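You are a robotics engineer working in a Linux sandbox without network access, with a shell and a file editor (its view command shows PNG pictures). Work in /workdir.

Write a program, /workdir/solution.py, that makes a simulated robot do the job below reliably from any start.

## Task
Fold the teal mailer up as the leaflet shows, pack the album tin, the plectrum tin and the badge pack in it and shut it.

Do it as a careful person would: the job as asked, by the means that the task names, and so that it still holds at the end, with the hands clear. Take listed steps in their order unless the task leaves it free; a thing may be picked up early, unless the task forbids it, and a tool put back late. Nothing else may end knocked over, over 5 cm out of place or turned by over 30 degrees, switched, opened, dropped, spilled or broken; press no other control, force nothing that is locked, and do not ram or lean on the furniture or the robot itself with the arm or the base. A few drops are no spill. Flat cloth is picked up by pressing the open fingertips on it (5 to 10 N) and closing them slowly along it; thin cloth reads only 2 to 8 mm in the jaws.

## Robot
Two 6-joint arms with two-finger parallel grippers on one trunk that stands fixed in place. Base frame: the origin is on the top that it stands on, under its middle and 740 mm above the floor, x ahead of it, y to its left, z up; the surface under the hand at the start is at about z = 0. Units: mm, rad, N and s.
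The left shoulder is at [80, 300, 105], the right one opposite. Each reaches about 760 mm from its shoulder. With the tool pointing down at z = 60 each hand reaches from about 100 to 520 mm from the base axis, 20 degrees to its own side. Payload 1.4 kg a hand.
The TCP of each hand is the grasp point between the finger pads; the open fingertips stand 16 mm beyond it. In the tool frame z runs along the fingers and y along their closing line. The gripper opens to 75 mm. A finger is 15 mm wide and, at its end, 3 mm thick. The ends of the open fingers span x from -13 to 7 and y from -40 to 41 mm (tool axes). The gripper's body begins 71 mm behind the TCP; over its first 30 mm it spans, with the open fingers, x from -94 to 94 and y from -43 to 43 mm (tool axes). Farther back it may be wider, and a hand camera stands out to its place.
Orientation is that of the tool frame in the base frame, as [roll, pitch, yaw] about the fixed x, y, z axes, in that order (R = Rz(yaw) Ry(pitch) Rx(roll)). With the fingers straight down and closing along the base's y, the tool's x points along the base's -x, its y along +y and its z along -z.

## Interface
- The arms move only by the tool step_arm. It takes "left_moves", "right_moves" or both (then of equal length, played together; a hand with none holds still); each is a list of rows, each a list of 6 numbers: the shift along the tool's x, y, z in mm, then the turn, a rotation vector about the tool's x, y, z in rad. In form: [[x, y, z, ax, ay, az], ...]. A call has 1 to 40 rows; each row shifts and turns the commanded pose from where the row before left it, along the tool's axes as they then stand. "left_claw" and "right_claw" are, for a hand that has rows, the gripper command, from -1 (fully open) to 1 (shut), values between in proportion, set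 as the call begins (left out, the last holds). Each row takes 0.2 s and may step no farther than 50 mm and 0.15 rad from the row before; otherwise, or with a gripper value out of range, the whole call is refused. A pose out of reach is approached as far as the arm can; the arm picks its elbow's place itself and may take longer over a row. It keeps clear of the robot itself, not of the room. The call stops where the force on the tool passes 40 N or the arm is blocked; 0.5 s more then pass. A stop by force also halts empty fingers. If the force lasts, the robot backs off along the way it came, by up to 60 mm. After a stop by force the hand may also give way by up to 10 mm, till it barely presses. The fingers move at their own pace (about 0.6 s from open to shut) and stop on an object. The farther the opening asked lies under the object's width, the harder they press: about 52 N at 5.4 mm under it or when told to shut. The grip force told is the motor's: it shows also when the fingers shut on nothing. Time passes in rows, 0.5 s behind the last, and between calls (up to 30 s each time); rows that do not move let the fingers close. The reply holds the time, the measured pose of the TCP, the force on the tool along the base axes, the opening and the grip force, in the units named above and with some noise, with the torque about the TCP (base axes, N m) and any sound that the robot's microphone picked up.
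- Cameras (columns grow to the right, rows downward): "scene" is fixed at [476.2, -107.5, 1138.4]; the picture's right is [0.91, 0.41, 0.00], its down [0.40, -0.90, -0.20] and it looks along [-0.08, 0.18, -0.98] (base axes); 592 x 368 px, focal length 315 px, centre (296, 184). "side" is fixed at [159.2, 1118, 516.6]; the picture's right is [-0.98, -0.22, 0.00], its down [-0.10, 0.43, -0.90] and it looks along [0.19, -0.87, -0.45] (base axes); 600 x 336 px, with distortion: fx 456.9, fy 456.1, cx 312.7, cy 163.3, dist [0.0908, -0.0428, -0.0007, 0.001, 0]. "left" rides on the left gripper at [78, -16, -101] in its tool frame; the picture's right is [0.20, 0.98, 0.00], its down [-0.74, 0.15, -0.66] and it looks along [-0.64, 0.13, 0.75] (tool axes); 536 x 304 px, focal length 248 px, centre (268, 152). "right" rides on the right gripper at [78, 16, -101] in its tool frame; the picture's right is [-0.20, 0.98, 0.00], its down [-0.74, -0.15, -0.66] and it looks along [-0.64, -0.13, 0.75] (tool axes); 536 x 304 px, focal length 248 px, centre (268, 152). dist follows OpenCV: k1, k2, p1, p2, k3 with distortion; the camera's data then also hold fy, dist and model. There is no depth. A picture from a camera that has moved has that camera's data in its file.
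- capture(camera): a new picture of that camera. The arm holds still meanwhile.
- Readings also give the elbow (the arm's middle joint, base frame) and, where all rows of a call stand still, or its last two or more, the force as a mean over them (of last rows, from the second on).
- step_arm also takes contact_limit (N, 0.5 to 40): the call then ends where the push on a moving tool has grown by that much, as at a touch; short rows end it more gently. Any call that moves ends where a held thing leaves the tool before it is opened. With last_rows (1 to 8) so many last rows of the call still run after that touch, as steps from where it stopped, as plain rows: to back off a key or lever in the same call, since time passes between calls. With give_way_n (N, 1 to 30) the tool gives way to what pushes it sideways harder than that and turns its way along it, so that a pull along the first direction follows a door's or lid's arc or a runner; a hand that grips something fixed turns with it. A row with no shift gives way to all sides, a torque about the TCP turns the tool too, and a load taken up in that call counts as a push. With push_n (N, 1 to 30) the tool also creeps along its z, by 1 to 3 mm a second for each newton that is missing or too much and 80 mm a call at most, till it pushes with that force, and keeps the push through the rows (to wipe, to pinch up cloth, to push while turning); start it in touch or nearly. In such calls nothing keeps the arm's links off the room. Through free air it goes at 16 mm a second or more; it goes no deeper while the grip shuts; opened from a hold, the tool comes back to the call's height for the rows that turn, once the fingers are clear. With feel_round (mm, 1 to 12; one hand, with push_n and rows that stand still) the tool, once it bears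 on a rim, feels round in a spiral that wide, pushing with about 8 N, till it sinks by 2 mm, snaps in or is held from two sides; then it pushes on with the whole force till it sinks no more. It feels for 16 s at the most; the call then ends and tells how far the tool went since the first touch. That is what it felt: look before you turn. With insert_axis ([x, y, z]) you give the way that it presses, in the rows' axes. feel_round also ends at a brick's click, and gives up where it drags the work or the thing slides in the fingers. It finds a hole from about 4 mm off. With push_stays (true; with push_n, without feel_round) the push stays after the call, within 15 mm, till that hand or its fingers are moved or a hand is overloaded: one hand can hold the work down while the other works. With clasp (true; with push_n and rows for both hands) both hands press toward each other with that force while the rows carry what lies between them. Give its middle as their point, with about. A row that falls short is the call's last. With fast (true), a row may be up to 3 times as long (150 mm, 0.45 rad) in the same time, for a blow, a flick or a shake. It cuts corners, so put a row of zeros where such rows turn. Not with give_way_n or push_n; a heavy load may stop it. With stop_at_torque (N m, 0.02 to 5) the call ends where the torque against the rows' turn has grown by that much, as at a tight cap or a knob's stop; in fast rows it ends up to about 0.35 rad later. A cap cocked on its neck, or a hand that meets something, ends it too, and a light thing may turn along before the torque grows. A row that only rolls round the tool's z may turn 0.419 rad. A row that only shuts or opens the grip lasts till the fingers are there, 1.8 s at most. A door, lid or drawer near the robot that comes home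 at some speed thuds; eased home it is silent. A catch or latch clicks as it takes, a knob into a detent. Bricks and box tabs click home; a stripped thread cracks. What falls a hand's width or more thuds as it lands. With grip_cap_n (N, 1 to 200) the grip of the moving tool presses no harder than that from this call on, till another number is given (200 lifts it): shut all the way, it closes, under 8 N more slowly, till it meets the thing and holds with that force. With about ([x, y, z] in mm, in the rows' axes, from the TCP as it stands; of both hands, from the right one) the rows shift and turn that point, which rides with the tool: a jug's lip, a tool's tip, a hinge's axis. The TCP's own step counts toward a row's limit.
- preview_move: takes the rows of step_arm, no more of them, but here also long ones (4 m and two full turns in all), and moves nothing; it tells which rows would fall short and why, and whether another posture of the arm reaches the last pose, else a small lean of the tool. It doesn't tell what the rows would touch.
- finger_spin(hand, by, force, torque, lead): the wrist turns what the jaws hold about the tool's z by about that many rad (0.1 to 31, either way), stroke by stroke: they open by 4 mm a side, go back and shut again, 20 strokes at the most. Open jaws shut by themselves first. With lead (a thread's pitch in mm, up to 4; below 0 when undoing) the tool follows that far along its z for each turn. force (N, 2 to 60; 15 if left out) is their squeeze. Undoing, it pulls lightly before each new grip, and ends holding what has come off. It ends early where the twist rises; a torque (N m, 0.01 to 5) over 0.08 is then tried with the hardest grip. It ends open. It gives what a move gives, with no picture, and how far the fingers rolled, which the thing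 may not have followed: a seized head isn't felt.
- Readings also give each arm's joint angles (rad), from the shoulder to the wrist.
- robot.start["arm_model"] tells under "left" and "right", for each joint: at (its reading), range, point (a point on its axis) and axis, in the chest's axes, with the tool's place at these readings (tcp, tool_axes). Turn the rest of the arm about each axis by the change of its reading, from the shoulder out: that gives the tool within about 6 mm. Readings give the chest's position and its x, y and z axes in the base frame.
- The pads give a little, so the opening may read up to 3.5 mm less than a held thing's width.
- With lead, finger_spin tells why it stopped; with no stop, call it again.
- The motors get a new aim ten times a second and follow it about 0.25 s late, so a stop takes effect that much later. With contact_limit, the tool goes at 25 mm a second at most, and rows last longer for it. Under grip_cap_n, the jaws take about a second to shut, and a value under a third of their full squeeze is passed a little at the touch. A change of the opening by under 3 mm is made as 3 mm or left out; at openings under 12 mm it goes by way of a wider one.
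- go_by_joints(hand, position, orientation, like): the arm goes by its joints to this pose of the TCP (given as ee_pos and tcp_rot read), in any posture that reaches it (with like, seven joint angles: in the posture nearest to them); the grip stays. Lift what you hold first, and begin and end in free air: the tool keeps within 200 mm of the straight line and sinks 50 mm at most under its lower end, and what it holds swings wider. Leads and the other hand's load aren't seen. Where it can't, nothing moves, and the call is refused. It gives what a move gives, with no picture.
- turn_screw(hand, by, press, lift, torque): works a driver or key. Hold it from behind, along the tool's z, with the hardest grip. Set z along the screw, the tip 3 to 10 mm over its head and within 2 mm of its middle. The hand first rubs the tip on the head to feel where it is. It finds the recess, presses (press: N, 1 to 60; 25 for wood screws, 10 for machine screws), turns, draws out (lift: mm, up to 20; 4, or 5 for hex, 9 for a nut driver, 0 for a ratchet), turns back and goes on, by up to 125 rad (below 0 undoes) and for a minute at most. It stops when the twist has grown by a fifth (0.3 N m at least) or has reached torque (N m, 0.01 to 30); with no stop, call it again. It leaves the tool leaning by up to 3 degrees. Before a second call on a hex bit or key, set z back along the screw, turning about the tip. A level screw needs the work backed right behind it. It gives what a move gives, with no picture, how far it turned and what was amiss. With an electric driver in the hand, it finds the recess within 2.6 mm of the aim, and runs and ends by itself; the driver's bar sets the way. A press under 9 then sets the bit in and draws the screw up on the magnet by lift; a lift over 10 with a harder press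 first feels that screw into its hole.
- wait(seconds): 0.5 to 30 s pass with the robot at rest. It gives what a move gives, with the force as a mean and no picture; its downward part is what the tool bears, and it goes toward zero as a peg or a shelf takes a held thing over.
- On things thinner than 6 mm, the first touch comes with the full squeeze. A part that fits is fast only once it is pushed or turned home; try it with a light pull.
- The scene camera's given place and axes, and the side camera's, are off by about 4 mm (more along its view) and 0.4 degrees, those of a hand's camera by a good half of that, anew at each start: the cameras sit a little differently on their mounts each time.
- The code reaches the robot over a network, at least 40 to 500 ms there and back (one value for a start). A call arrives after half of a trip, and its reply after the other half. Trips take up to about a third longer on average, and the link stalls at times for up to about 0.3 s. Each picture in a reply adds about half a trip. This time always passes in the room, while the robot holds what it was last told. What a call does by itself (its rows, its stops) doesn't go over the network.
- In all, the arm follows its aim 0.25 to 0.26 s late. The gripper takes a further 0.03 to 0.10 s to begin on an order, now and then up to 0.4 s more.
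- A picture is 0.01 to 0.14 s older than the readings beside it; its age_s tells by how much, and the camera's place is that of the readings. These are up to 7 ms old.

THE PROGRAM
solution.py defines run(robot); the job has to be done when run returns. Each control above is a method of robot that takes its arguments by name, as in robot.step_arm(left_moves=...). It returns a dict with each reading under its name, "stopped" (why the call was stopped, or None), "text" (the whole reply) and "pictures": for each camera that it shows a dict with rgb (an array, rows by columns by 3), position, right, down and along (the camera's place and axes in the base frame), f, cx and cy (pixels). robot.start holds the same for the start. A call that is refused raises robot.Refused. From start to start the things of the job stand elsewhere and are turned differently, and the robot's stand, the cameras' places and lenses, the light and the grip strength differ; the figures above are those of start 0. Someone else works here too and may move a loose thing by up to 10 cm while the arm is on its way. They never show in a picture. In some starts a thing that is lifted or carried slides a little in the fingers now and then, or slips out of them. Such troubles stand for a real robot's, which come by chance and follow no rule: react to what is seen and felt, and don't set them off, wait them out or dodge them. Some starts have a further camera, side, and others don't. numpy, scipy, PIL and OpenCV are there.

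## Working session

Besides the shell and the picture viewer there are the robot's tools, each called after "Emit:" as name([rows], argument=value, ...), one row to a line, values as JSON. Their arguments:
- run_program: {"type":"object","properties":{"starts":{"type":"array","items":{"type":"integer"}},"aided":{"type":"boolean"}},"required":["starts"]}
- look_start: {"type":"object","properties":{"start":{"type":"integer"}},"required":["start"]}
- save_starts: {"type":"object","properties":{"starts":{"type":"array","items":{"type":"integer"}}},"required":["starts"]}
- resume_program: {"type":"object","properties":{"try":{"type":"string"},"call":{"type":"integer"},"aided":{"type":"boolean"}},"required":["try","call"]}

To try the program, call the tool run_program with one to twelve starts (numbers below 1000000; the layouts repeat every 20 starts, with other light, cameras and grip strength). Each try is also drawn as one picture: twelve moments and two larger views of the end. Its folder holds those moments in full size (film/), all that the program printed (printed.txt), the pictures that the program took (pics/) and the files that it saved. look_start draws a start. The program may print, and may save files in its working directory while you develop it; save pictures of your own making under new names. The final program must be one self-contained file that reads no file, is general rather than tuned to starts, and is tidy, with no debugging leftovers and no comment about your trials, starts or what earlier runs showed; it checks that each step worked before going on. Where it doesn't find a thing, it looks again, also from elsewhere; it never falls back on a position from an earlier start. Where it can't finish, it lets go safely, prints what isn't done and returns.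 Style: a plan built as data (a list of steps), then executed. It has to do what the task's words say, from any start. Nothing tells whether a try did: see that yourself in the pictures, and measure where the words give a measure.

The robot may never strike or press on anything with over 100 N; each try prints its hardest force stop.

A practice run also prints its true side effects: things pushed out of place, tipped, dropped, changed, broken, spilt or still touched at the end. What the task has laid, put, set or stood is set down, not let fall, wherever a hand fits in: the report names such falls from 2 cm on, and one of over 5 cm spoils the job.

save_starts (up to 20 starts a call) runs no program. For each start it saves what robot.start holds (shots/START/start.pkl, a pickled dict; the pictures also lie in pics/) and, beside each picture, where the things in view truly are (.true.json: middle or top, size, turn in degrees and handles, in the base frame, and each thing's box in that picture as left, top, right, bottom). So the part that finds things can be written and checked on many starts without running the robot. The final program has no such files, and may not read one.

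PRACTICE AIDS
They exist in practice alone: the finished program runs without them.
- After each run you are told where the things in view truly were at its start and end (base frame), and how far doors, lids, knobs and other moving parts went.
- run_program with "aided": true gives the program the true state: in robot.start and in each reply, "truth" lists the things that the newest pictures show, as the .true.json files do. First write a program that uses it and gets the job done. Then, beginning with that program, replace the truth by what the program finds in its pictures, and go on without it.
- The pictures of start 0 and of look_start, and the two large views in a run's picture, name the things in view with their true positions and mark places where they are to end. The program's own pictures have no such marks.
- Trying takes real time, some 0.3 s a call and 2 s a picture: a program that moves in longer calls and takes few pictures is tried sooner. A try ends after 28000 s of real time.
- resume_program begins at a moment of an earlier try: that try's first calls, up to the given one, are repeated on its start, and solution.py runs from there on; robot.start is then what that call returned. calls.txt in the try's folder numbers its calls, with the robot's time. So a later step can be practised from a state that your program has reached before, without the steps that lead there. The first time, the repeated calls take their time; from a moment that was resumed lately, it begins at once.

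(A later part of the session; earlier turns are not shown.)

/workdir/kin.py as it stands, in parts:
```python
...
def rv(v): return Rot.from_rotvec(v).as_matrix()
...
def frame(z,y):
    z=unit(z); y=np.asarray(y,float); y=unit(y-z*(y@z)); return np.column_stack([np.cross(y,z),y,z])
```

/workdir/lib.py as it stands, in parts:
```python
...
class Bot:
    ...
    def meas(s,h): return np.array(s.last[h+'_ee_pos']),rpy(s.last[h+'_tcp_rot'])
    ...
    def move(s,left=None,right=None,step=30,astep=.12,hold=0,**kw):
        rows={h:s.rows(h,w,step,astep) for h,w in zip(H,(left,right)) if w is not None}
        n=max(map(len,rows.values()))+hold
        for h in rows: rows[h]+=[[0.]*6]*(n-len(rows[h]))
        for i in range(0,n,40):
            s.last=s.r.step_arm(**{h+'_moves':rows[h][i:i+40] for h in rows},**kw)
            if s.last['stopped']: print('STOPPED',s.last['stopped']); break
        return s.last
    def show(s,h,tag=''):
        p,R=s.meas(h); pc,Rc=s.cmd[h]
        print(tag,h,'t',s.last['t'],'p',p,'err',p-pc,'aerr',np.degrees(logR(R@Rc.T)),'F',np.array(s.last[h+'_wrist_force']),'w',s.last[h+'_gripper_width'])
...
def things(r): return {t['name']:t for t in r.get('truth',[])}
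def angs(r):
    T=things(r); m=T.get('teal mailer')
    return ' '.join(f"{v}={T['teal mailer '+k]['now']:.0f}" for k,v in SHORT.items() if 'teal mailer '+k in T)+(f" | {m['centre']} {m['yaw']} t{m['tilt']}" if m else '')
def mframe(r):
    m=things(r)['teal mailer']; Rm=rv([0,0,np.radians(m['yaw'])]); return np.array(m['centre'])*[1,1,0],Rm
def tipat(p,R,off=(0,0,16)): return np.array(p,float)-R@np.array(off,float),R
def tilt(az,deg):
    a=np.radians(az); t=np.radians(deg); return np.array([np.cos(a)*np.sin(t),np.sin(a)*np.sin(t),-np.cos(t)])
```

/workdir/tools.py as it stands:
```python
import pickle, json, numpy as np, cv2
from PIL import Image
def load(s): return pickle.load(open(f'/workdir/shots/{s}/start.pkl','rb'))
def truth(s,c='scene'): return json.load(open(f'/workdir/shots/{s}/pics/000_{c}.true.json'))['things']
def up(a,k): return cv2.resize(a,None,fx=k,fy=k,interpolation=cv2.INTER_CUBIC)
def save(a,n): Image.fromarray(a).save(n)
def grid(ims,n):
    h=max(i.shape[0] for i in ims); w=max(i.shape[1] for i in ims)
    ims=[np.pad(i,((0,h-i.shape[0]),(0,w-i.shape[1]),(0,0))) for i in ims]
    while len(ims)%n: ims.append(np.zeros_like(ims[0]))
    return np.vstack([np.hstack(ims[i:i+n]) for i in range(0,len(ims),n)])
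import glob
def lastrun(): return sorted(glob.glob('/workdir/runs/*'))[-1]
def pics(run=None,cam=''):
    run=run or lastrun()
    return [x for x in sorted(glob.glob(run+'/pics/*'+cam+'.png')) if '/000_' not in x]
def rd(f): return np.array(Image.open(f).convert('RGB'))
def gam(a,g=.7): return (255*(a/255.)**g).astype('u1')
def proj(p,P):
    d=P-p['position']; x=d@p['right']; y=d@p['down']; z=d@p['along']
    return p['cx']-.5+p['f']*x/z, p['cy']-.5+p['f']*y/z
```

Emit:
run_program(starts=[0], aided=true)

```text
start 0: the program ran to its end; ended at 27 s after 27 calls; force stops 0; side effects: mo box is still touched; picture: runs/005_start0/film.png
truly, at the start (base frame, mm): teal mailer middle [213.0, 84.0, 2.0], turned -88.0 degrees; album tin middle [390.0, -226.0, 8.0], turned -145.0 degrees; teal mailer inside top [217.0, 84.0, 3.0], turned -88.0 degrees; plectrum tin middle [542.0, -287.0, 8.0], turned -101.0 degrees; badge pack middle [487.0, -135.0, 8.0], turned 1.0 degrees; teal mailer left lid wing middle [398.0, 205.0, 2.0], turned to 0.0 degrees (shut 90.0, open 0.0); teal mailer left back ear middle [302.0, 209.0, 2.0], turned to 0.0 degrees (shut 90.0, open 0.0); teal mailer left inner wall middle [205.0, 298.0, 2.0], turned to 0.0 degrees (shut 90.0, open 0.0); teal mailer left wall top middle [206.0, 259.0, 2.0], turned to 0.0 degrees (shut 90.0, open 0.0); teal mailer lid middle [402.0, 91.0, 2.0], turned to -0.0 degrees (shut 90.0, open 0.0); teal mailer left outer wall middle [208.0, 219.0, 2.0], turned to -0.0 degrees (shut 90.0, open 0.0); teal mailer tuck flap middle [492.0, 94.0, 2.0], turned to -0.0 degrees (shut 90.0, open 0.0); teal mailer back wall middle [308.0, 87.0, 2.0], turned to -0.0 degrees (shut 90.0, open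 0.0); teal mailer right inner wall middle [220.0, -130.0, 2.0], turned to 0.0 degrees (shut 90.0, open 0.0); teal mailer right lid wing middle [406.0, -23.0, 2.0], turned to 0.0 degrees (shut 90.0, open 0.0); teal mailer right wall top middle [219.0, -91.0, 2.0], turned to 0.0 degrees (shut 90.0, open 0.0)
truly, at the end (base frame, mm): teal mailer middle [213.0, 84.0, 2.0], turned -88.0 degrees; album tin middle [390.0, -226.0, 8.0], turned -145.0 degrees; teal mailer inside top [217.0, 84.0, 3.0], turned -88.0 degrees; plectrum tin middle [542.0, -287.0, 8.0], turned -101.0 degrees; badge pack middle [487.0, -135.0, 8.0], turned 1.0 degrees; teal mailer right inner wall middle [220.0, -130.0, 2.0], turned to 0.1 degrees (shut 90.0, open 0.0); teal mailer right wall top middle [219.0, -91.0, 2.0], turned to 0.2 degrees (shut 90.0, open 0.0); teal mailer left outer wall middle [208.0, 219.0, 2.0], turned to 0.0 degrees (shut 90.0, open 0.0); teal mailer right outer wall middle [218.0, -51.0, 2.0], turned to 0.1 degrees (shut 90.0, open 0.0); teal mailer left back ear middle [302.0, 209.0, 2.0], turned to 0.0 degrees (shut 90.0, open 0.0); teal mailer back wall middle [308.0, 87.0, 2.0], turned to 0.0 degrees (shut 90.0, open 0.0); teal mailer left front ear middle [114.0, 202.0, 2.0], turned to 0.0 degrees (shut 90.0, open 0.0); teal mailer left wall top middle [206.0, 259.0, 2.0], turned to -0.0 degrees (shut 90.0, open 0.0); teal mailer front wall middle [117.0, 80.0, 2.0], turned to 0.0 degrees (shut 90.0, open 0.0); teal mailer right front ear middle [123.0, -41.0, 2.0], turned to -0.0 degrees (shut 90.0, open 0.0); teal mailer right back ear middle [311.0, -34.0, 2.0], turned to -0.0 degrees (shut 90.0, open 0.0)
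truly, parts that move: teal mailer left lid wing turns from 90 (shut) to 0 (open) degrees: 0 at the start, 0 to 0 on the way, 0 at the end; teal mailer left back ear turns from 90 (shut) to 0 (open) degrees: 0 at the start, 0 to 0 on the way, 0 at the end; teal mailer left inner wall turns from 90 (shut) to 0 (open) degrees: 0 at the start, 0 to 0 on the way, -0 at the end; teal mailer left wall top turns from 90 (shut) to 0 (open) degrees: 0 at the start, 0 to 0 on the way, -0 at the end; teal mailer lid turns from 90 (shut) to 0 (open) degrees: -0 at the start, -0 to -0 on the way, -0 at the end; teal mailer left outer wall turns from 90 (shut) to 0 (open) degrees: -0 at the start, -0 to -0 on the way, 0 at the end; teal mailer tuck flap turns from 90 (shut) to 0 (open) degrees: -0 at the start, -0 to -0 on the way, -0 at the end; teal mailer back wall turns from 90 (shut) to 0 (open) degrees: -0 at the start, -0 to -0 on the way, 0 at the end
's z of: [1.222, -3.142]
right joints allow a turn about the tool's z of: [2.094, -2.269]
chest position: [-0.0, -0.1, 105.0]
chest axes: [[1.0, 0.0, 0.0002], [0.0, 1.0, 0.0001], [-0.0002, -0.0001, 1.0]] True
b B=0 F=0 lBE=0 lFE=0 lI=-0 lO=0 lW=-0 rBE=-0 rI=-0 rO=-0 rW=-0 | [213.0, 84.0, 2.0] -88.0 t0
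262 right t 13.3 p [ 222.  -187.7   12.5] err [-0.4 -1.9  1.6] aerr [-0.2  0.2  0.2] F [ 1.3 -1.4  0.4] w 0.0
B=0 F=0 lBE=0 lFE=0 lI=-0 lO=0 lW=-0 rBE=-0 rI=-0 rO=-0 rW=-0 | [213.0, 84.0, 2.0] -88.0 t0
256 right t 14.4 p [ 221.9 -181.2   12.1] err [-0.3 -1.4  1.2] aerr [-0.1  0.3  0.2] F [ 2.7 -0.5  0.4] w 0.0
B=0 F=0 lBE=0 lFE=0 lI=-0 lO=0 lW=-0 rFE=-0 rI=-0 rO=-0 rW=-0 | [213.0, 84.0, 2.0] -88.0 t0
250 right t 15.6 p [ 222.  -175.7   12.1] err [-0.  -1.9  1.2] aerr [0.  0.2 0.2] F [ 2.7 -1.9  1.2] w 0.0
B=0 F=0 lBE=0 lFE=0 lI=-0 lO=0 lW=-0 rBE=-0 rI=-0 rO=0 rW=-0 | [213.0, 84.0, 2.0] -88.0 t0
246 right t 16.8 p [ 221.9 -175.3   11.7] err [ 0.  -5.5  0.8] aerr [-0.6  0.3 -0.2] F [ 2.  -6.3  4. ] w 0.0
B=0 F=0 lBE=0 lFE=0 lI=-0 lO=0 lW=-0 rBE=-0 rI=-0 rO=0 rW=-0 | [213.0, 84.0, 2.0] -88.0 t0
242 right t 17.9 p [ 221.7 -174.6   11.6] err [-0.  -8.8  0.7] aerr [-1.4  0.5 -0.3] F [ 1.1 -9.5  6. ] w 0.0
B=0 F=0 lBE=0 lFE=0 lI=-0 lO=0 lW=-0 rBE=-0 rI=-0 rO=0 rW=-0 | [213.0, 84.0, 2.0] -88.0 t0
c B=0 F=0 lBE=0 lFE=0 lI=-0 lO=0 lW=-0 rBE=-0 rI=-0 rO=0 rW=-0 | [213.0, 84.0, 2.0] -88.0 t0
240 right t 19.5 p [ 221.7 -174.3   12.1] err [  0.  -10.5  -6.8] aerr [-2.4 -0.2  0.1] F [ 1.4 -5.9 -1.1] w 0.0
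d B=0 F=0 lBE=0 lFE=0 lI=-0 lO=0 lW=-0 rBE=-0 rI=0 rO=0 rW=-0 | [213.0, 84.0, 2.0] -88.0 t0
238 right t 20.9 p [ 218.4 -167.1   20.2] err [-3.2 -5.2 -5.7] aerr [-1.2  0.8  0.2] F [-2.2 -0.6 -1.8] w 0.0
d B=0 F=0 lBE=0 lFE=0 lI=-0 lO=0 lW=-0 rFE=-0 rI=0 rO=0 rW=0 | [213.0, 84.0, 2.0] -88.0 t0
232 right t 22.6 p [ 221.1 -159.2   32.6] err [-0.3 -3.3 -6.3] aerr [-0.8  0.2  0.1] F [ 0.5 -0.2 -3. ] w 0.0
d B=0 F=0 lBE=0 lFE=0 lI=-0 lO=0 lW=-0 rFE=-0 rI=0 rO=0 rW=0 | [213.0, 84.0, 2.0] -88.0 t0
220 right t 24.5 p [ 220.5 -145.5   48.5] err [-0.5 -1.6 -5.4] aerr [-0.3  0.4  0.2] F [ 1.  -0.8 -1.8] w 0.0
d B=0 F=0 lBE=0 lFE=0 lO=0 lW=-0 rBE=-0 rFE=-0 rI=0 rO=0 rW=0 | [213.0, 84.0, 2.0] -88.0 t0
200 right t 26.5 p [ 218.3 -124.4   60.7] err [-2.  -0.5 -3.2] aerr [0.3 0.7 0.3] F [ 0.2 -0.6 -2. ] w 0.0
d B=0 F=0 lBE=0 lFE=0 lO=0 lW=-0 rBE=-0 rFE=-0 rI=0 rO=0 rW=0 | [213.0, 84.0, 2.0] -88.0 t0
c B=0 F=0 lBE=0 lFE=0 lO=0 lW=-0 rBE=-0 rFE=-0 rI=0 rO=0 rW=0 | [213.0, 84.0, 2.0] -88.0 t0
```

```bash
cd /workdir; head -24 runs/005_start0/printed.txt; python3 -c "
from tools import *
I=[rd(x) for x in pics(cam='right')]
save(grid([up(gam(i[::-1,::-1]),1.5) for i in I],2),'tmp/b.png')
"
```

```text
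 left t 3.8 p [212.3 130.   37.9] err [0.7 0.6 2.9] aerr [ 0.1 -0.2  0.6] F [-0.3 -0.4  2.7] w 0.0
 right t 3.8 p [ 223.3 -201.    37.1] err [ 0.4 -2.2  3.2] aerr [-0.4 -0.5  0.1] F [ 0.  -1.2  0.3] w 0.0
a B=-0 F=-0 lBE=0 lFE=-0 lI=0 lO=-0 lW=0 rBE=0 rI=0 rO=-0 rW=0 | [213.0, 84.0, 2.0] -88.0 t0
14 left t 5.0 p [212.1 130.9  32.3] err [0.5 1.5 3.3] aerr [ 0.3 -0.1  0.5] F [-0.2 -0.2  2.8] w 0.0
14 right t 5.0 p [ 223.1 -201.1   30.6] err [ 0.2 -2.3  2.7] aerr [-0.4 -0.1  0.1] F [-0.3  0.1  1. ] w 0.0
10 left t 6.2 p [212.8 130.8  28.2] err [1.2 1.4 3.2] aerr [ 0.3 -0.1  0.5] F [-0.1 -0.3  2.8] w 0.0
10 right t 6.2 p [ 223.5 -200.2   26.3] err [ 0.6 -1.4  2.4] aerr [-0.4 -0.4  0.1] F [-0.2 -1.2  2.2] w 0.0
6 left t 7.3 p [212.4 130.6  24.6] err [0.8 1.2 3.6] aerr [ 0.3 -0.2  0.4] F [-0.9  0.1  3.3] w 0.0
6 right t 7.3 p [ 224.1 -200.2   23.3] err [ 1.2 -1.4  3.4] aerr [-0.4 -0.2  0.1] F [ 0.4 -1.6  1.9] w 0.0
2 left t 8.5 p [212.3 130.5  24.3] err [0.7 1.1 7.3] aerr [ 0.2 -0.2  0.4] F [ 0.4 -0.1  6.8] w 0.0
2 right t 8.5 p [ 223.6 -200.3   19.1] err [ 0.7 -1.5  3.2] aerr [-0.4 -0.2  0.1] F [-0.9 -0.5  1.4] w 0.0
-2 left t 9.7 p [212.4 130.8  24.2] err [ 0.8  1.4 11.2] aerr [ 0.2 -0.2  0.4] F [ 0.   0.2 11.4] w 0.0
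-2 right t 9.7 p [ 223.6 -200.4   14.7] err [ 0.7 -1.6  2.8] aerr [-0.4 -0.2  0.1] F [ 0.4 -0.4  1.5] w 0.0
-6 left t 10.8 p [212.3 130.6  23.9] err [ 0.7  1.2 14.9] aerr [ 0.2 -0.2  0.4] F [-1.9  1.9 15.4] w 0.0
-6 right t 10.8 p [ 223.3 -200.3   11.6] err [ 0.4 -1.5  3.7] aerr [-0.4 -0.2 -0. ] F [-0.9 -1.6  5.3] w 0.0
-10 left t 12.0 p [212.3 130.6  23.7] err [ 0.7  1.2 18.7] aerr [ 0.2 -0.2  0.4] F [-2.3  3.2 20.4] w 0.0
-10 right t 12.0 p [ 223.2 -200.3   11.6] err [ 0.3 -1.5  3.7] aerr [-0.4 -0.2 -0. ] F [-0.5 -1.3  4.5] w 0.0
t: 12.0
left_ee_pos: [212.3, 130.6, 23.7]
left_tcp_rot: [3.138, 0.346, 1.576]
left_wrist_force: [-2.3, 3.2, 20.4]
left_mean force: [-1.96, 2.52, 20.41]
left_wrist_torque: [0.3, 0.23, 0.0]
left_gripper_width: 0.0
```

View /workdir/tmp/b.png

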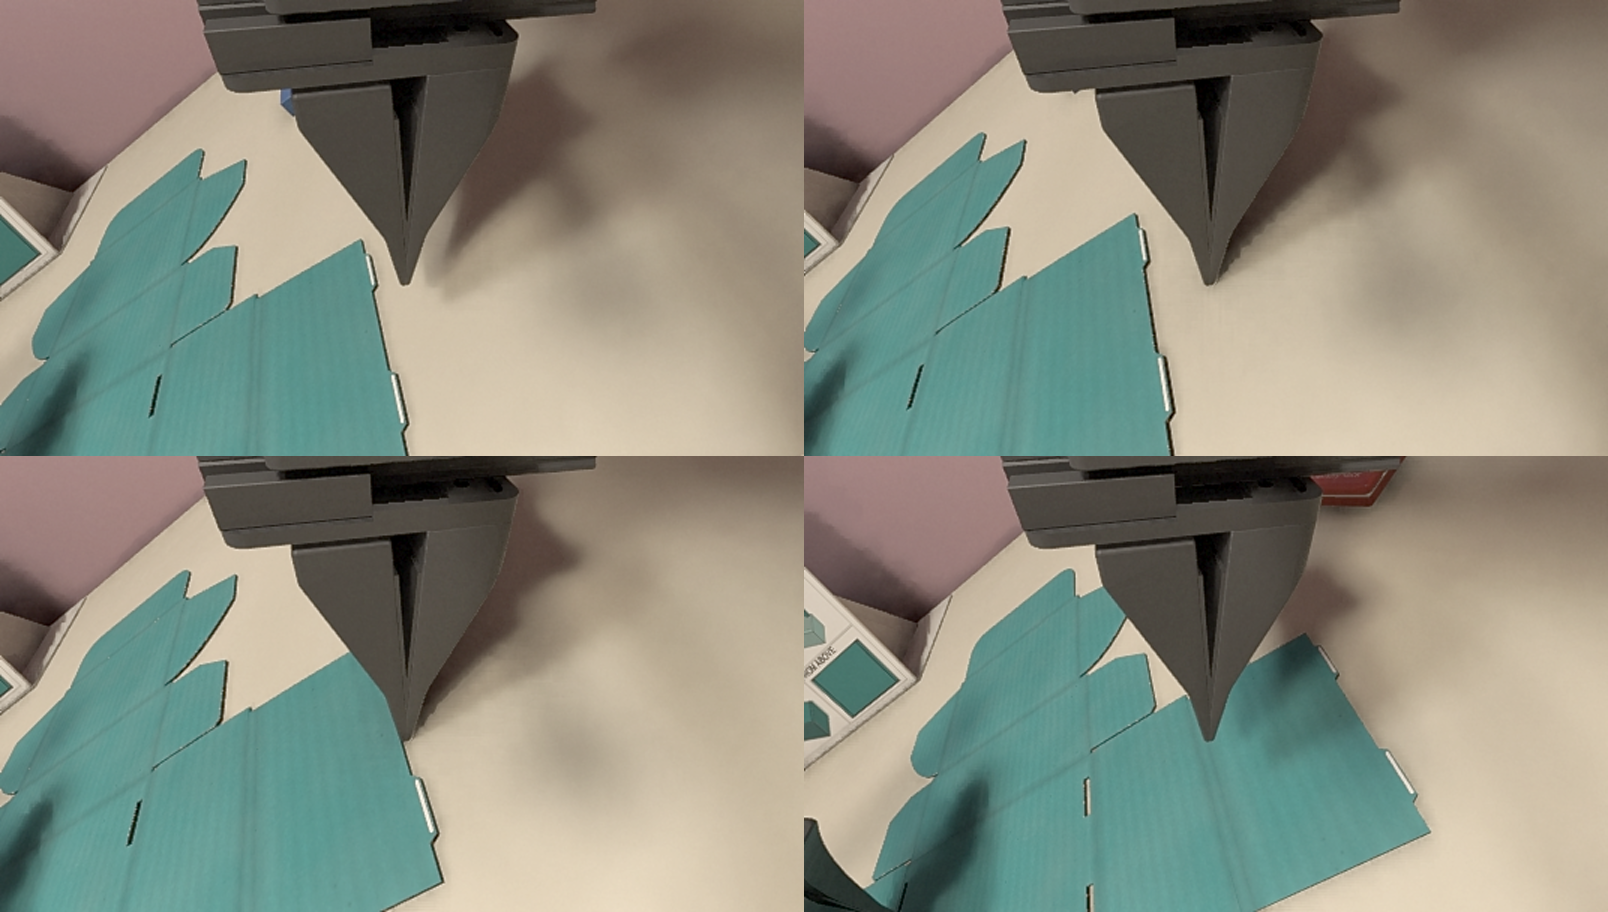

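```bash
cd /workdir; cat > solution.py <<'E'
import sys,os,time
sys.path.insert(0,'/workdir')
from lib import *
def run(robot):
    b=Bot(robot); c,M=mframe(robot.start); W=lambda *p: c+M@np.array(p,float)
    def see(tag,cam='scene'):
        r=robot.capture(camera=cam); print(tag,angs(r))
    def A(r):
        T=things(r); return [T.get('teal mailer right '+k,{}).get('now') for k in ('outer wall','wall top','inner wall')]
    RL=frame(tilt(-90,20),[1,0,0])
    b.move(left=[tipat(W(-40,0,60),RL),tipat(W(-40,0,20),RL)],left_claw=1)
    b.move(left=[tipat(W(-40,0,-10),RL)],step=6)
    for al in [45,30,15,5]:
        RR=frame(tilt(92,al),[0,1,0]); off=(0,-37.5,16)
        T=lambda x,z: tipat(W(x,0,z),RR,off)
        b.move(right=[T(270,60),T(270,15)],right_claw=-1)
        b.move(right=[T(270,-7)],step=5,hold=1); b.show('right',f'al{al} down')
        r=b.move(right=[T(241,-4)],step=6,hold=2); b.show('right','in'); see('x','right')
        for x,z in [(240,5),(239,12),(237,20),(233,30)]:
            r=b.move(right=[T(x,z)],step=4,hold=1); b.show('right',str(x)); print(A(r))
        see('x','right')
        r=b.move(right=[T(280,30)],step=10,hold=1); print('released',A(r))
E
```

```text
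(no output)
```

Emit:
run_program(starts=[0], aided=true)

```text
start 0: the program ran to its end; ended at 56 s after 42 calls; force stops 0; side effects: mo box is still touched; picture: runs/006_start0/film.png
truly, at the start (base frame, mm): teal mailer middle [213.0, 84.0, 2.0], turned -88.0 degrees; album tin middle [390.0, -226.0, 8.0], turned -145.0 degrees; teal mailer inside top [217.0, 84.0, 3.0], turned -88.0 degrees; plectrum tin middle [542.0, -287.0, 8.0], turned -101.0 degrees; badge pack middle [487.0, -135.0, 8.0], turned 1.0 degrees; teal mailer left lid wing middle [398.0, 205.0, 2.0], turned to 0.0 degrees (shut 90.0, open 0.0); teal mailer left back ear middle [302.0, 209.0, 2.0], turned to 0.0 degrees (shut 90.0, open 0.0); teal mailer left inner wall middle [205.0, 298.0, 2.0], turned to 0.0 degrees (shut 90.0, open 0.0); teal mailer left wall top middle [206.0, 259.0, 2.0], turned to 0.0 degrees (shut 90.0, open 0.0); teal mailer lid middle [402.0, 91.0, 2.0], turned to -0.0 degrees (shut 90.0, open 0.0); teal mailer left outer wall middle [208.0, 219.0, 2.0], turned to -0.0 degrees (shut 90.0, open 0.0); teal mailer tuck flap middle [492.0, 94.0, 2.0], turned to -0.0 degrees (shut 90.0, open 0.0); teal mailer back wall middle [308.0, 87.0, 2.0], turned to -0.0 degrees (shut 90.0, open 0.0); teal mailer right inner wall middle [220.0, -130.0, 2.0], turned to 0.0 degrees (shut 90.0, open 0.0); teal mailer right lid wing middle [406.0, -23.0, 2.0], turned to 0.0 degrees (shut 90.0, open 0.0); teal mailer right wall top middle [219.0, -91.0, 2.0], turned to 0.0 degrees (shut 90.0, open 0.0)
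truly, at the end (base frame, mm): teal mailer middle [213.0, 84.0, 2.0], turned -88.0 degrees; album tin middle [390.0, -226.0, 8.0], turned -145.0 degrees; teal mailer inside top [217.0, 84.0, 3.0], turned -88.0 degrees; plectrum tin middle [542.0, -287.0, 8.0], turned -101.0 degrees; badge pack middle [487.0, -135.0, 8.0], turned 1.0 degrees; teal mailer right inner wall middle [221.0, -130.0, 3.0], turned to 0.1 degrees (shut 90.0, open 0.0); teal mailer left outer wall middle [208.0, 219.0, 2.0], turned to 0.0 degrees (shut 90.0, open 0.0); teal mailer right wall top middle [219.0, -91.0, 2.0], turned to 0.1 degrees (shut 90.0, open 0.0); teal mailer left back ear middle [302.0, 208.0, 2.0], turned to 0.0 degrees (shut 90.0, open 0.0); teal mailer right outer wall middle [218.0, -51.0, 2.0], turned to 0.5 degrees (shut 90.0, open 0.0); teal mailer back wall middle [308.0, 87.0, 2.0], turned to 0.0 degrees (shut 90.0, open 0.0); teal mailer left front ear middle [114.0, 202.0, 2.0], turned to 0.0 degrees (shut 90.0, open 0.0); teal mailer front wall middle [118.0, 80.0, 2.0], turned to 0.0 degrees (shut 90.0, open 0.0); teal mailer left wall top middle [206.0, 258.0, 2.0], turned to -0.0 degrees (shut 90.0, open 0.0); teal mailer right back ear middle [311.0, -34.0, 2.0], turned to -0.0 degrees (shut 90.0, open 0.0); teal mailer left inner wall middle [205.0, 298.0, 2.0], turned to -0.0 degrees (shut 90.0, open 0.0)
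truly, parts that move: teal mailer left lid wing turns from 90 (shut) to 0 (open) degrees: 0 at the start, 0 to 0 on the way, 0 at the end; teal mailer left back ear turns from 90 (shut) to 0 (open) degrees: 0 at the start, 0 to 0 on the way, 0 at the end; teal mailer left inner wall turns from 90 (shut) to 0 (open) degrees: 0 at the start, 0 to 0 on the way, -0 at the end; teal mailer left wall top turns from 90 (shut) to 0 (open) degrees: 0 at the start, 0 to 0 on the way, -0 at the end; teal mailer lid turns from 90 (shut) to 0 (open) degrees: -0 at the start, -0 to -0 on the way, -0 at the end; teal mailer left outer wall turns from 90 (shut) to 0 (open) degrees: -0 at the start, -0 to -0 on the way, 0 at the end; teal mailer tuck flap turns from 90 (shut) to 0 (open) degrees: -0 at the start, -0 to -0 on the way, -0 at the end; teal mailer back wall turns from 90 (shut) to 0 (open) degrees: -0 at the start, -0 to -0 on the way, 0 at the end
   30.9] err [ 2.1 -9.1 -6.7] aerr [-2.6 -0.3 -0.3] F [ 0.3 -3.1 -1. ] w 75.0
[0.0, -0.0, -0.0]
239 right t 26.8 p [ 222.4 -134.5   38.1] err [ 0.4 -4.1 -6.5] aerr [-1.3  0.5 -0. ] F [ 0.7  0.1 -2.8] w 75.0
[0.0, -0.0, -0.0]
237 right t 28.2 p [ 223.3 -131.2   46.6] err [ 1.4 -2.8 -6. ] aerr [-1.   0.2 -0.2] F [ 0.2 -1.8 -2.6] w 75.0
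[0.0, -0.0, -0.0]
233 right t 29.6 p [ 222.4 -127.    56.3] err [ 0.6 -2.6 -6.3] aerr [-0.8  0.2 -0.1] F [ 0.7 -1.2 -1.4] w 75.0
[0.0, -0.0, -0.0]
x B=0 F=0 lBE=0 lFE=0 lO=0 lW=-0 rBE=-0 rFE=-0 rI=-0 rO=0 rW=-0 | [213.0, 84.0, 2.0] -88.0 t0
released [0.0, -0.0, -0.0]
al15 down right t 34.7 p [ 223.7 -151.8   24.9] err [1.  2.  6.7] aerr [ 0.5 -0.4  0.3] F [ 1.4 -1.6  7.4] w 75.0
in right t 36.7 p [ 221.3 -142.    22.9] err [ -0.3 -17.2   1.7] aerr [-4.4 -1.1  0.4] F [-0.4 -4.8  5.9] w 75.0
x B=0 F=0 lBE=0 lFE=0 lO=0 lW=-0 rBE=-0 rFE=-0 rI=-0 rO=0 rW=-0 | [213.0, 84.0, 2.0] -88.0 t0
240 right t 38.2 p [ 218.9 -134.    26.3] err [ -2.7 -10.2  -3.9] aerr [-2.5 -0.1  0.2] F [-2.3 -5.3 -1.5] w 75.0
[0.6, -0.0, -0.0]
239 right t 39.3 p [ 220.2 -127.5   33.3] err [-1.4 -4.7 -3.9] aerr [-1.4 -0.   0.3] F [ 0.2 -1.3 -1.6] w 75.0
[0.5, 0.1, 0.0]
237 right t 40.8 p [ 222.6 -123.6   40. ] err [ 1.1 -2.8 -5.2] aerr [-0.9 -0.1  0.3] F [ 0.3 -0.8 -2.1] w 75.0
[0.5, 0.1, 0.0]
233 right t 42.1 p [ 222.6 -119.2   49.4] err [ 1.2 -2.4 -5.8] aerr [-0.9  0.2  0.2] F [ 0.  -0.9 -1.9] w 75.0
[0.5, 0.1, 0.0]
x B=0 F=0 lBE=0 lFE=0 lO=0 lW=-0 rBE=-0 rFE=-0 rI=0 rO=0 rW=0 | [213.0, 84.0, 2.0] -88.0 t0
released [0.5, 0.1, 0.0]
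al5 down right t 47.1 p [ 222.7 -148.4   19.6] err [0.2 1.5 7.4] aerr [0.6 0.2 0.2] F [ 1.  -1.7  7.5] w 75.0
in right t 49.1 p [ 220.7 -140.    17.2] err [ -0.8 -19.1   2. ] aerr [-4.2 -0.2  0.7] F [-1.1 -4.5  3.4] w 75.0
x B=0 F=0 lBE=0 lFE=0 lO=0 lW=-0 rBE=-0 rFE=-0 rI=0 rO=0 rW=-0 | [213.0, 84.0, 2.0] -88.0 t0
240 right t 50.5 p [ 217.2 -131.2   19.9] err [ -4.2 -11.3  -4.3] aerr [-2.5  0.6  0.5] F [-3.3 -5.9 -1.8] w 75.0
[0.2, -0.1, 0.1]
239 right t 51.7 p [ 218.1 -126.2   26.4] err [-3.3 -7.3 -4.8] aerr [-1.8  0.8  0.3] F [ 0.4 -1.  -1.7] w 75.0
[0.5, 0.1, 0.1]
237 right t 53.0 p [ 222.7 -119.8   33.5] err [ 1.4 -2.9 -5.7] aerr [-1.  -0.1  0.2] F [ 1.4 -0.6 -1.5] w 75.0
[0.5, 0.1, 0.1]
233 right t 54.4 p [ 222.6 -115.8   43.4] err [ 1.4 -2.9 -5.8] aerr [-0.9 -0.1  0.2] F [-0.4 -1.3 -1.1] w 75.0
[0.5, 0.1, 0.1]
x B=0 F=0 lBE=0 lFE=0 lO=0 lW=-0 rBE=-0 rFE=-0 rI=0 rO=0 rW=0 | [213.0, 84.0, 2.0] -88.0 t0
released [0.5, 0.1, 0.1]
```

```bash
cd /workdir; head -16 runs/006_start0/printed.txt; python3 -c "
from tools import *
I=[rd(x) for x in pics(cam='right')]
save(grid([up(gam(i[::-1,::-1][100:300,60:476]),2) for i in I[::2]],2),'tmp/b.png')
"
```

```text
al45 down right t 9.8 p [ 225.7 -171.5   36.4] err [ 2.  -0.9  5.6] aerr [-0.4  0.  -0.1] F [ 0.3 -1.1  6.6] w 75.0
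in right t 11.7 p [ 229.4 -148.4   36. ] err [ 6.7 -6.8  2.2] aerr [-1.9 -0.8 -1. ] F [ 2.9 -7.6  6.2] w 75.0
x B=0 F=0 lBE=0 lFE=0 lI=-0 lO=0 lW=-0 rBE=-0 rI=-0 rO=0 rW=-0 | [213.0, 84.0, 2.0] -88.0 t0
240 right t 13.2 p [ 227.2 -147.9   36. ] err [ 4.5 -7.3 -6.8] aerr [-2.5 -0.8 -0.5] F [ 2.6 -5.9  1.5] w 75.0
[0.0, -0.0, -0.0]
239 right t 14.3 p [ 222.7 -142.7   42.9] err [ 0.  -3.1 -6.9] aerr [-1.2  0.   0.1] F [ 1.7 -1.4 -2.5] w 75.0
[0.0, -0.0, -0.0]
237 right t 15.7 p [ 222.1 -139.2   51.7] err [-0.5 -1.6 -6.1] aerr [-0.9  0.2  0. ] F [ 0.   0.3 -3.3] w 75.0
[0.0, -0.0, -0.0]
233 right t 17.1 p [ 222.7 -135.9   62.1] err [ 0.2 -2.3 -5.7] aerr [-0.6  0.2 -0.1] F [ 0.2 -0.7 -1.2] w 75.0
[0.0, -0.0, -0.0]
x B=0 F=0 lBE=0 lFE=0 lO=0 lW=-0 rBE=-0 rFE=-0 rI=-0 rO=0 rW=-0 | [213.0, 84.0, 2.0] -88.0 t0
released [0.0, -0.0, -0.0]
al30 down right t 22.2 p [ 224.7 -160.    31.7] err [1.6 1.3 6.1] aerr [ 0.5  0.  -0.1] F [-0.7 -2.4  8.2] w 74.8
in right t 24.2 p [ 226.  -140.3   30.8] err [ 3.9 -7.9  2.2] aerr [-2.4 -0.6 -0.5] F [ 0.2 -3.8  4.6] w 75.0
x B=0 F=0 lBE=0 lFE=0 lO=0 lW=-0 rBE=-0 rFE=-0 rI=-0 rO=0 rW=-0 | [213.0, 84.0, 2.0] -88.0 t0
```

View /workdir/tmp/b.png

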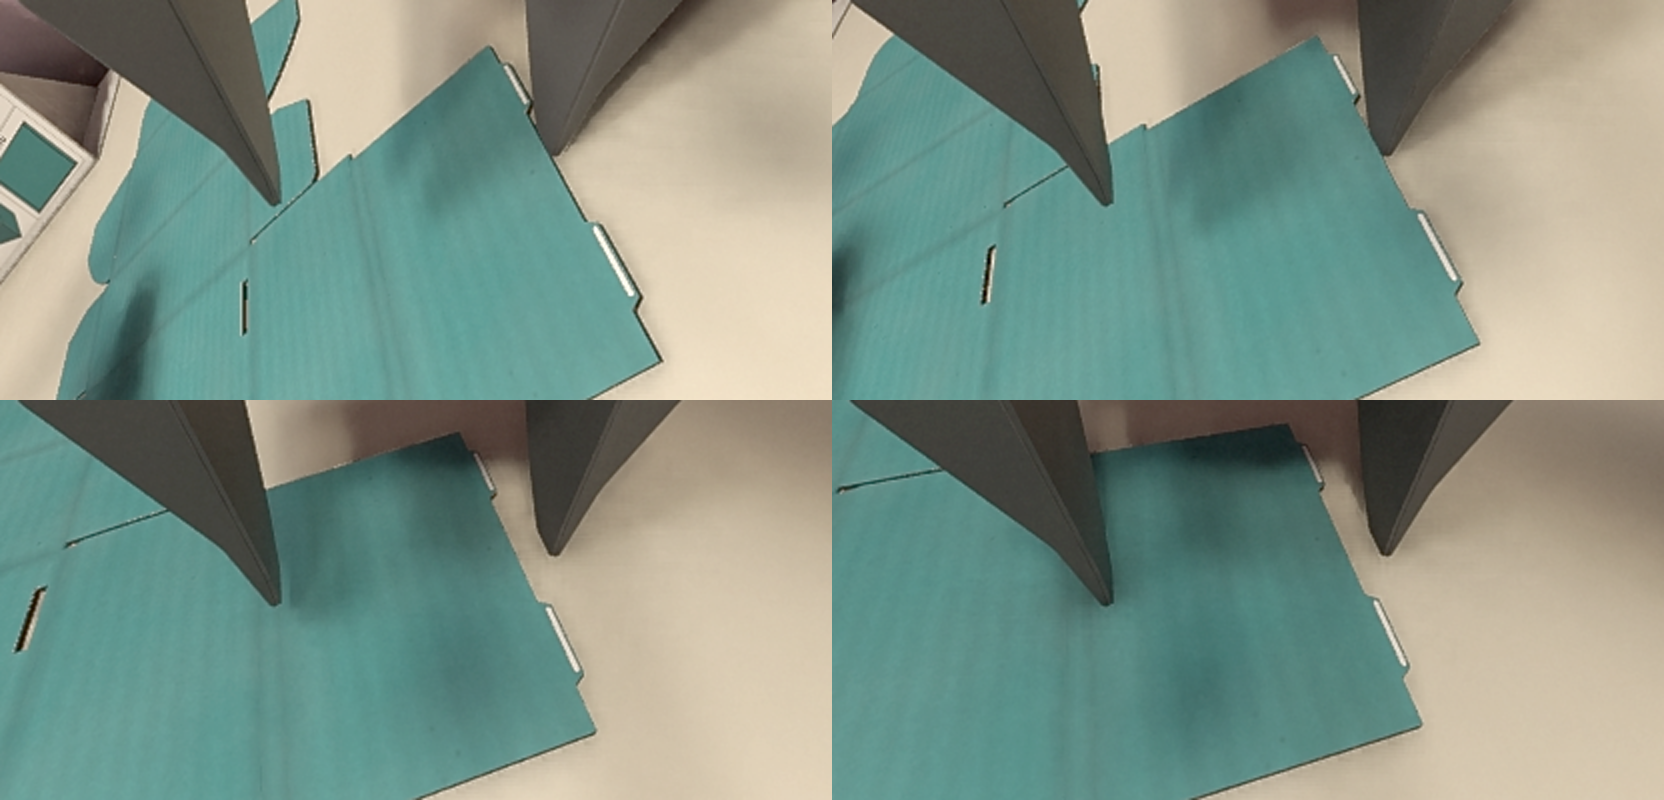

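```bash
cd /workdir; cat > solution.py <<'E'
import sys,os,time
sys.path.insert(0,'/workdir')
from lib import *
def run(robot):
    b=Bot(robot); c,M=mframe(robot.start); W=lambda *p: c+M@np.array(p,float)
    def A(r):
        T=things(r); return [T.get('teal mailer right '+k,{}).get('now') for k in ('outer wall','wall top','inner wall')]
    RL=frame(tilt(-90,20),[1,0,0])
    b.move(left=[tipat(W(-40,0,60),RL),tipat(W(-40,0,20),RL)],left_claw=1)
    b.move(left=[tipat(W(-40,0,-10),RL)],step=6)
    for al,far in [(25,228),(12,218),(0,218)]:
        RR=frame(tilt(92,al),[0,1,0]); off=(0,-37.5,16)
        T=lambda x,z: tipat(W(x,0,z),RR,off)
        def log(r):
            p,R=b.meas('right'); t=M.T@(p+R@off-c)
            print(al,'tip',t,'tilt %.1f'%np.degrees(np.arctan2(R[1,2],-R[2,2])),'F',np.array(r['right_wrist_force']),A(r))
        b.move(right=[T(262,60),T(262,15)],right_claw=-1)
        log(b.move(right=[T(262,-5)],step=5,hold=1))
        log(b.move(right=[T(245,-3)],step=6,hold=1))
        log(b.move(right=[T(far,-2)],step=6,hold=1)); robot.capture(camera='right')
        for z in [1,4,7,10,13,17,22,30]:
            log(b.move(right=[T(far,z)],step=3))
        r=b.move(right=[T(280,30)],step=10,hold=1); print('released',A(r))
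E
```

```text
(no output)
```

Emit:
run_program(starts=[0], aided=true)

```text
start 0: the program ran to its end; ended at 52 s after 44 calls; force stops 0; side effects: mo box is still touched; picture: runs/007_start0/film.png
truly, at the start (base frame, mm): teal mailer middle [213.0, 84.0, 2.0], turned -88.0 degrees; album tin middle [390.0, -226.0, 8.0], turned -145.0 degrees; teal mailer inside top [217.0, 84.0, 3.0], turned -88.0 degrees; plectrum tin middle [542.0, -287.0, 8.0], turned -101.0 degrees; badge pack middle [487.0, -135.0, 8.0], turned 1.0 degrees; teal mailer left lid wing middle [398.0, 205.0, 2.0], turned to 0.0 degrees (shut 90.0, open 0.0); teal mailer left back ear middle [302.0, 209.0, 2.0], turned to 0.0 degrees (shut 90.0, open 0.0); teal mailer left inner wall middle [205.0, 298.0, 2.0], turned to 0.0 degrees (shut 90.0, open 0.0); teal mailer left wall top middle [206.0, 259.0, 2.0], turned to 0.0 degrees (shut 90.0, open 0.0); teal mailer lid middle [402.0, 91.0, 2.0], turned to -0.0 degrees (shut 90.0, open 0.0); teal mailer left outer wall middle [208.0, 219.0, 2.0], turned to -0.0 degrees (shut 90.0, open 0.0); teal mailer tuck flap middle [492.0, 94.0, 2.0], turned to -0.0 degrees (shut 90.0, open 0.0); teal mailer back wall middle [308.0, 87.0, 2.0], turned to -0.0 degrees (shut 90.0, open 0.0); teal mailer right inner wall middle [220.0, -130.0, 2.0], turned to 0.0 degrees (shut 90.0, open 0.0); teal mailer right lid wing middle [406.0, -23.0, 2.0], turned to 0.0 degrees (shut 90.0, open 0.0); teal mailer right wall top middle [219.0, -91.0, 2.0], turned to 0.0 degrees (shut 90.0, open 0.0)
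truly, at the end (base frame, mm): teal mailer middle [213.0, 84.0, 2.0], turned -88.0 degrees; album tin middle [390.0, -226.0, 8.0], turned -145.0 degrees; teal mailer inside top [217.0, 84.0, 3.0], turned -88.0 degrees; plectrum tin middle [542.0, -287.0, 8.0], turned -101.0 degrees; badge pack middle [487.0, -135.0, 8.0], turned 1.0 degrees; teal mailer right inner wall middle [220.0, -130.0, 2.0], turned to 0.1 degrees (shut 90.0, open 0.0); teal mailer right wall top middle [219.0, -91.0, 2.0], turned to 0.1 degrees (shut 90.0, open 0.0); teal mailer left outer wall middle [208.0, 219.0, 2.0], turned to 0.0 degrees (shut 90.0, open 0.0); teal mailer right outer wall middle [217.0, -51.0, 2.0], turned to -0.0 degrees (shut 90.0, open 0.0); teal mailer left back ear middle [302.0, 208.0, 2.0], turned to 0.0 degrees (shut 90.0, open 0.0); teal mailer back wall middle [308.0, 87.0, 2.0], turned to 0.0 degrees (shut 90.0, open 0.0); teal mailer left wall top middle [207.0, 259.0, 2.0], turned to -0.0 degrees (shut 90.0, open 0.0); teal mailer left front ear middle [114.0, 202.0, 2.0], turned to 0.0 degrees (shut 90.0, open 0.0); teal mailer front wall middle [118.0, 80.0, 2.0], turned to 0.0 degrees (shut 90.0, open 0.0); teal mailer right back ear middle [311.0, -34.0, 2.0], turned to -0.0 degrees (shut 90.0, open 0.0); teal mailer left inner wall middle [205.0, 298.0, 2.0], turned to -0.0 degrees (shut 90.0, open 0.0)
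truly, parts that move: teal mailer left lid wing turns from 90 (shut) to 0 (open) degrees: 0 at the start, 0 to 0 on the way, 0 at the end; teal mailer left back ear turns from 90 (shut) to 0 (open) degrees: 0 at the start, 0 to 0 on the way, 0 at the end; teal mailer left inner wall turns from 90 (shut) to 0 (open) degrees: 0 at the start, 0 to 0 on the way, -0 at the end; teal mailer left wall top turns from 90 (shut) to 0 (open) degrees: 0 at the start, 0 to 0 on the way, -0 at the end; teal mailer lid turns from 90 (shut) to 0 (open) degrees: -0 at the start, -0 to -0 on the way, -0 at the end; teal mailer left outer wall turns from 90 (shut) to 0 (open) degrees: -0 at the start, -0 to -0 on the way, 0 at the end; teal mailer tuck flap turns from 90 (shut) to 0 (open) degrees: -0 at the start, -0 to -0 on the way, -0 at the end; teal mailer back wall turns from 90 (shut) to 0 (open) degrees: -0 at the start, -0 to -0 on the way, 0 at the end
25 tip [263.4   1.   -0.9] tilt 24.5 F [-0.4 -0.6  4.7] [-0.0, -0.0, -0.0]
25 tip [250.9  -1.6   0.1] tilt 23.5 F [-1.  -1.9  2. ] [-0.0, -0.0, -0.0]
25 tip [249.8  -1.6  -0.3] tilt 20.1 F [ -0.3 -10.    8.2] [-0.0, -0.0, -0.0]
25 tip [249.8  -1.6  -0.1] tilt 20.1 F [-1.5 -9.5  4.9] [0.0, -0.0, -0.0]
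25 tip [249.9  -1.6  -0. ] tilt 20.1 F [-1.9 -8.7  1.5] [0.0, -0.0, -0.0]
25 tip [250.   -1.6   0.9] tilt 20.0 F [-2.3 -7.6 -0.5] [0.3, -0.0, -0.0]
25 tip [250.1  -1.8   2.7] tilt 19.6 F [-1.4 -7.1 -0.7] [1.0, -0.0, 0.0]
25 tip [250.3  -2.5   4.7] tilt 19.5 F [-0.6 -5.7 -1.7] [1.3, 0.5, 0.3]
25 tip [249.8  -2.5   8.2] tilt 19.4 F [-0.6 -5.9 -4. ] [1.7, 1.4, 1.2]
25 tip [237.4  -4.4  16.9] tilt 22.7 F [ 1.2 -1.4 -3. ] [0.2, 1.0, 1.1]
25 tip [231.1   1.2  24.5] tilt 24.0 F [ 0.9 -0.9 -1.6] [0.2, 1.0, 1.1]
released [0.2, 1.0, 1.1]
12 tip [260.2   1.3  -0.1] tilt 12.6 F [ 0.  -0.4  2.4] [0.2, 1.0, 1.1]
12 tip [259.4   1.3  -0.1] tilt 9.3 F [-0.5 -5.4  5. ] [0.2, 1.0, 1.1]
12 tip [249.8  -2.1   0.2] tilt 5.5 F [-0.3 -9.4  4.3] [0.2, 1.0, 1.1]
12 tip [249.8  -2.1   0.3] tilt 5.5 F [-1.5 -9.7  1.1] [0.2, 1.0, 1.1]
12 tip [249.8  -2.    2. ] tilt 5.4 F [-1.4 -8.8 -0.7] [0.6, 1.0, 1.1]
12 tip [249.7  -2.2   3.6] tilt 5.3 F [ 0.6 -8.  -0.8] [1.3, 1.0, 1.1]
12 tip [249.9  -2.1   5.2] tilt 5.2 F [-0.1 -7.7 -1.2] [1.8, 1.0, 1.1]
12 tip [249.6  -2.2   7.5] tilt 5.1 F [ 0.1 -7.5 -2.1] [2.3, 1.6, 1.4]
12 tip [249.6  -2.2  11.4] tilt 4.9 F [ 0.9 -7.4 -2. ] [2.4, 3.1, 2.9]
12 tip [248.9  -2.   15.1] tilt 4.8 F [ 1.2 -7.2 -0.9] [2.5, 4.4, 4.2]
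12 tip [247.6  -2.   23.1] tilt 5.1 F [ 2.  -4.9 -1.7] [3.5, 6.6, 6.3]
released [0.2, 0.2, 0.2]
0 tip [260.1   0.5   0.5] tilt 0.6 F [0.2 0.1 3.8] [0.1, 0.2, 0.2]
0 tip [258.4   0.2   4. ] tilt -1.9 F [-0.2 -7.4  6.3] [-0.0, -0.2, 0.2]
0 tip [236.8  -2.1   6.8] tilt -3.4 F [-0.6 -5.8  4.9] [-0.0, 0.3, 0.2]
0 tip [236.8  -2.1   7. ] tilt -3.4 F [-0.7 -5.8  2.9] [-0.0, 0.3, 0.2]
0 tip [226.1  -2.8   5.2] tilt -1.4 F [-1.4 -2.6 -1.4] [-0.0, 0.1, 0.1]
0 tip [224.   -0.7   6.7] tilt -1.1 F [-0.9 -2.1 -0.7] [-0.0, 0.1, 0.1]
0 tip [223.1   0.8   8.3] tilt -0.9 F [-2.2 -0.8 -2.9] [-0.0, 0.1, 0.1]
0 tip [221.    2.6  10.7] tilt -0.7 F [-1.  -1.4 -0.1] [-0.0, 0.1, 0.1]
0 tip [221.5   2.2  12.5] tilt -0.9 F [-0.8 -1.1 -1.9] [-0.0, 0.1, 0.1]
0 tip [222.7   1.   16.4] tilt -1.2 F [ 0.7 -0.4 -2.6] [-0.0, 0.1, 0.1]
0 tip [221.2   1.8  24.6] tilt -1.1 F [ 2.2  0.  -2.4] [-0.0, 0.1, 0.1]
released [-0.0, 0.1, 0.1]
```

```bash
cd /workdir; head -14 $(ls -d runs/* | tail -1)/printed.txt
```

```text
25 tip [263.4   1.   -0.9] tilt 24.5 F [-0.4 -0.6  4.7] [-0.0, -0.0, -0.0]
25 tip [250.9  -1.6   0.1] tilt 23.5 F [-1.  -1.9  2. ] [-0.0, -0.0, -0.0]
25 tip [249.8  -1.6  -0.3] tilt 20.1 F [ -0.3 -10.    8.2] [-0.0, -0.0, -0.0]
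25 tip [249.8  -1.6  -0.1] tilt 20.1 F [-1.5 -9.5  4.9] [0.0, -0.0, -0.0]
25 tip [249.9  -1.6  -0. ] tilt 20.1 F [-1.9 -8.7  1.5] [0.0, -0.0, -0.0]
25 tip [250.   -1.6   0.9] tilt 20.0 F [-2.3 -7.6 -0.5] [0.3, -0.0, -0.0]
25 tip [250.1  -1.8   2.7] tilt 19.6 F [-1.4 -7.1 -0.7] [1.0, -0.0, 0.0]
25 tip [250.3  -2.5   4.7] tilt 19.5 F [-0.6 -5.7 -1.7] [1.3, 0.5, 0.3]
25 tip [249.8  -2.5   8.2] tilt 19.4 F [-0.6 -5.9 -4. ] [1.7, 1.4, 1.2]
25 tip [237.4  -4.4  16.9] tilt 22.7 F [ 1.2 -1.4 -3. ] [0.2, 1.0, 1.1]
25 tip [231.1   1.2  24.5] tilt 24.0 F [ 0.9 -0.9 -1.6] [0.2, 1.0, 1.1]
released [0.2, 1.0, 1.1]
12 tip [260.2   1.3  -0.1] tilt 12.6 F [ 0.  -0.4  2.4] [0.2, 1.0, 1.1]
12 tip [259.4   1.3  -0.1] tilt 9.3 F [-0.5 -5.4  5. ] [0.2, 1.0, 1.1]
```

```bash
cd /workdir; cat > solution.py <<'E'
import sys,os,time
sys.path.insert(0,'/workdir')
from lib import *
def run(robot):
    b=Bot(robot); c,M=mframe(robot.start); W=lambda *p: c+M@np.array(p,float)
    def A(r):
        T=things(r); return [T.get('teal mailer '+k,{}).get('now') for k in ('front wall','right front ear')]
    RL=frame(M@tilt(-20,25),M@[0,1,0]*1); 
    if RL[1,0]<0: RL=RL@rv([0,0,np.pi])
    b.move(left=[tipat(W(-70,45,60),RL),tipat(W(-70,45,20),RL)],left_claw=1)
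    b.move(left=[tipat(W(-70,45,-14),RL)],step=6); b.show('left')
    RR=frame(M@tilt(90,17),M@[0,1,0]); off=(0,0,16)
    if RR[1,0]>0: RR=RR@rv([0,0,np.pi])
    T=lambda y,z: tipat(W(60,y,z),RR,off)
    P=lambda r,a: T(-59-r*np.cos(np.radians(a)),r*np.sin(np.radians(a)))
    def log(r,tag=''):
        p,R=b.meas('right'); t=M.T@(p+R@off-c); z=M.T@R[:,2]
        print(tag,'tip',t,'tilt %.1f'%np.degrees(np.arctan2(z[1],-z[2])),'F',M.T@np.array(r['right_wrist_force']),A(r),r['text'].split('\n')[-1][:80] if 'short' in r['text'] else '')
    b.move(right=[T(-146,60),T(-146,15)],right_claw=1)
    robot.capture(camera='scene')
    log(b.move(right=[T(-146,-4)],step=5,hold=1))
    log(b.move(right=[T(-130,-3)],step=6,hold=1))
    log(b.move(right=[T(-108,-2)],step=6,hold=1)); robot.capture(camera='right')
    for y,z in [(-108,8),(-108,18),(-106,30),(-100,42),(-88,52),(-75,55),(-62,55)]:
        log(b.move(right=[T(y,z)],step=4))
    for a in [90,110,130,150]:
        log(b.move(right=[P(55,x) for x in range(80,a+1,10)],step=8,hold=1),a)
        log(b.move(right=[P(55,x) for x in range(a,19,-10)],step=12,hold=1),'rel')
        log(robot.wait(seconds=5),'wait')
    log(robot.wait(seconds=30),'wait')
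E
```

```text
(no output)
```

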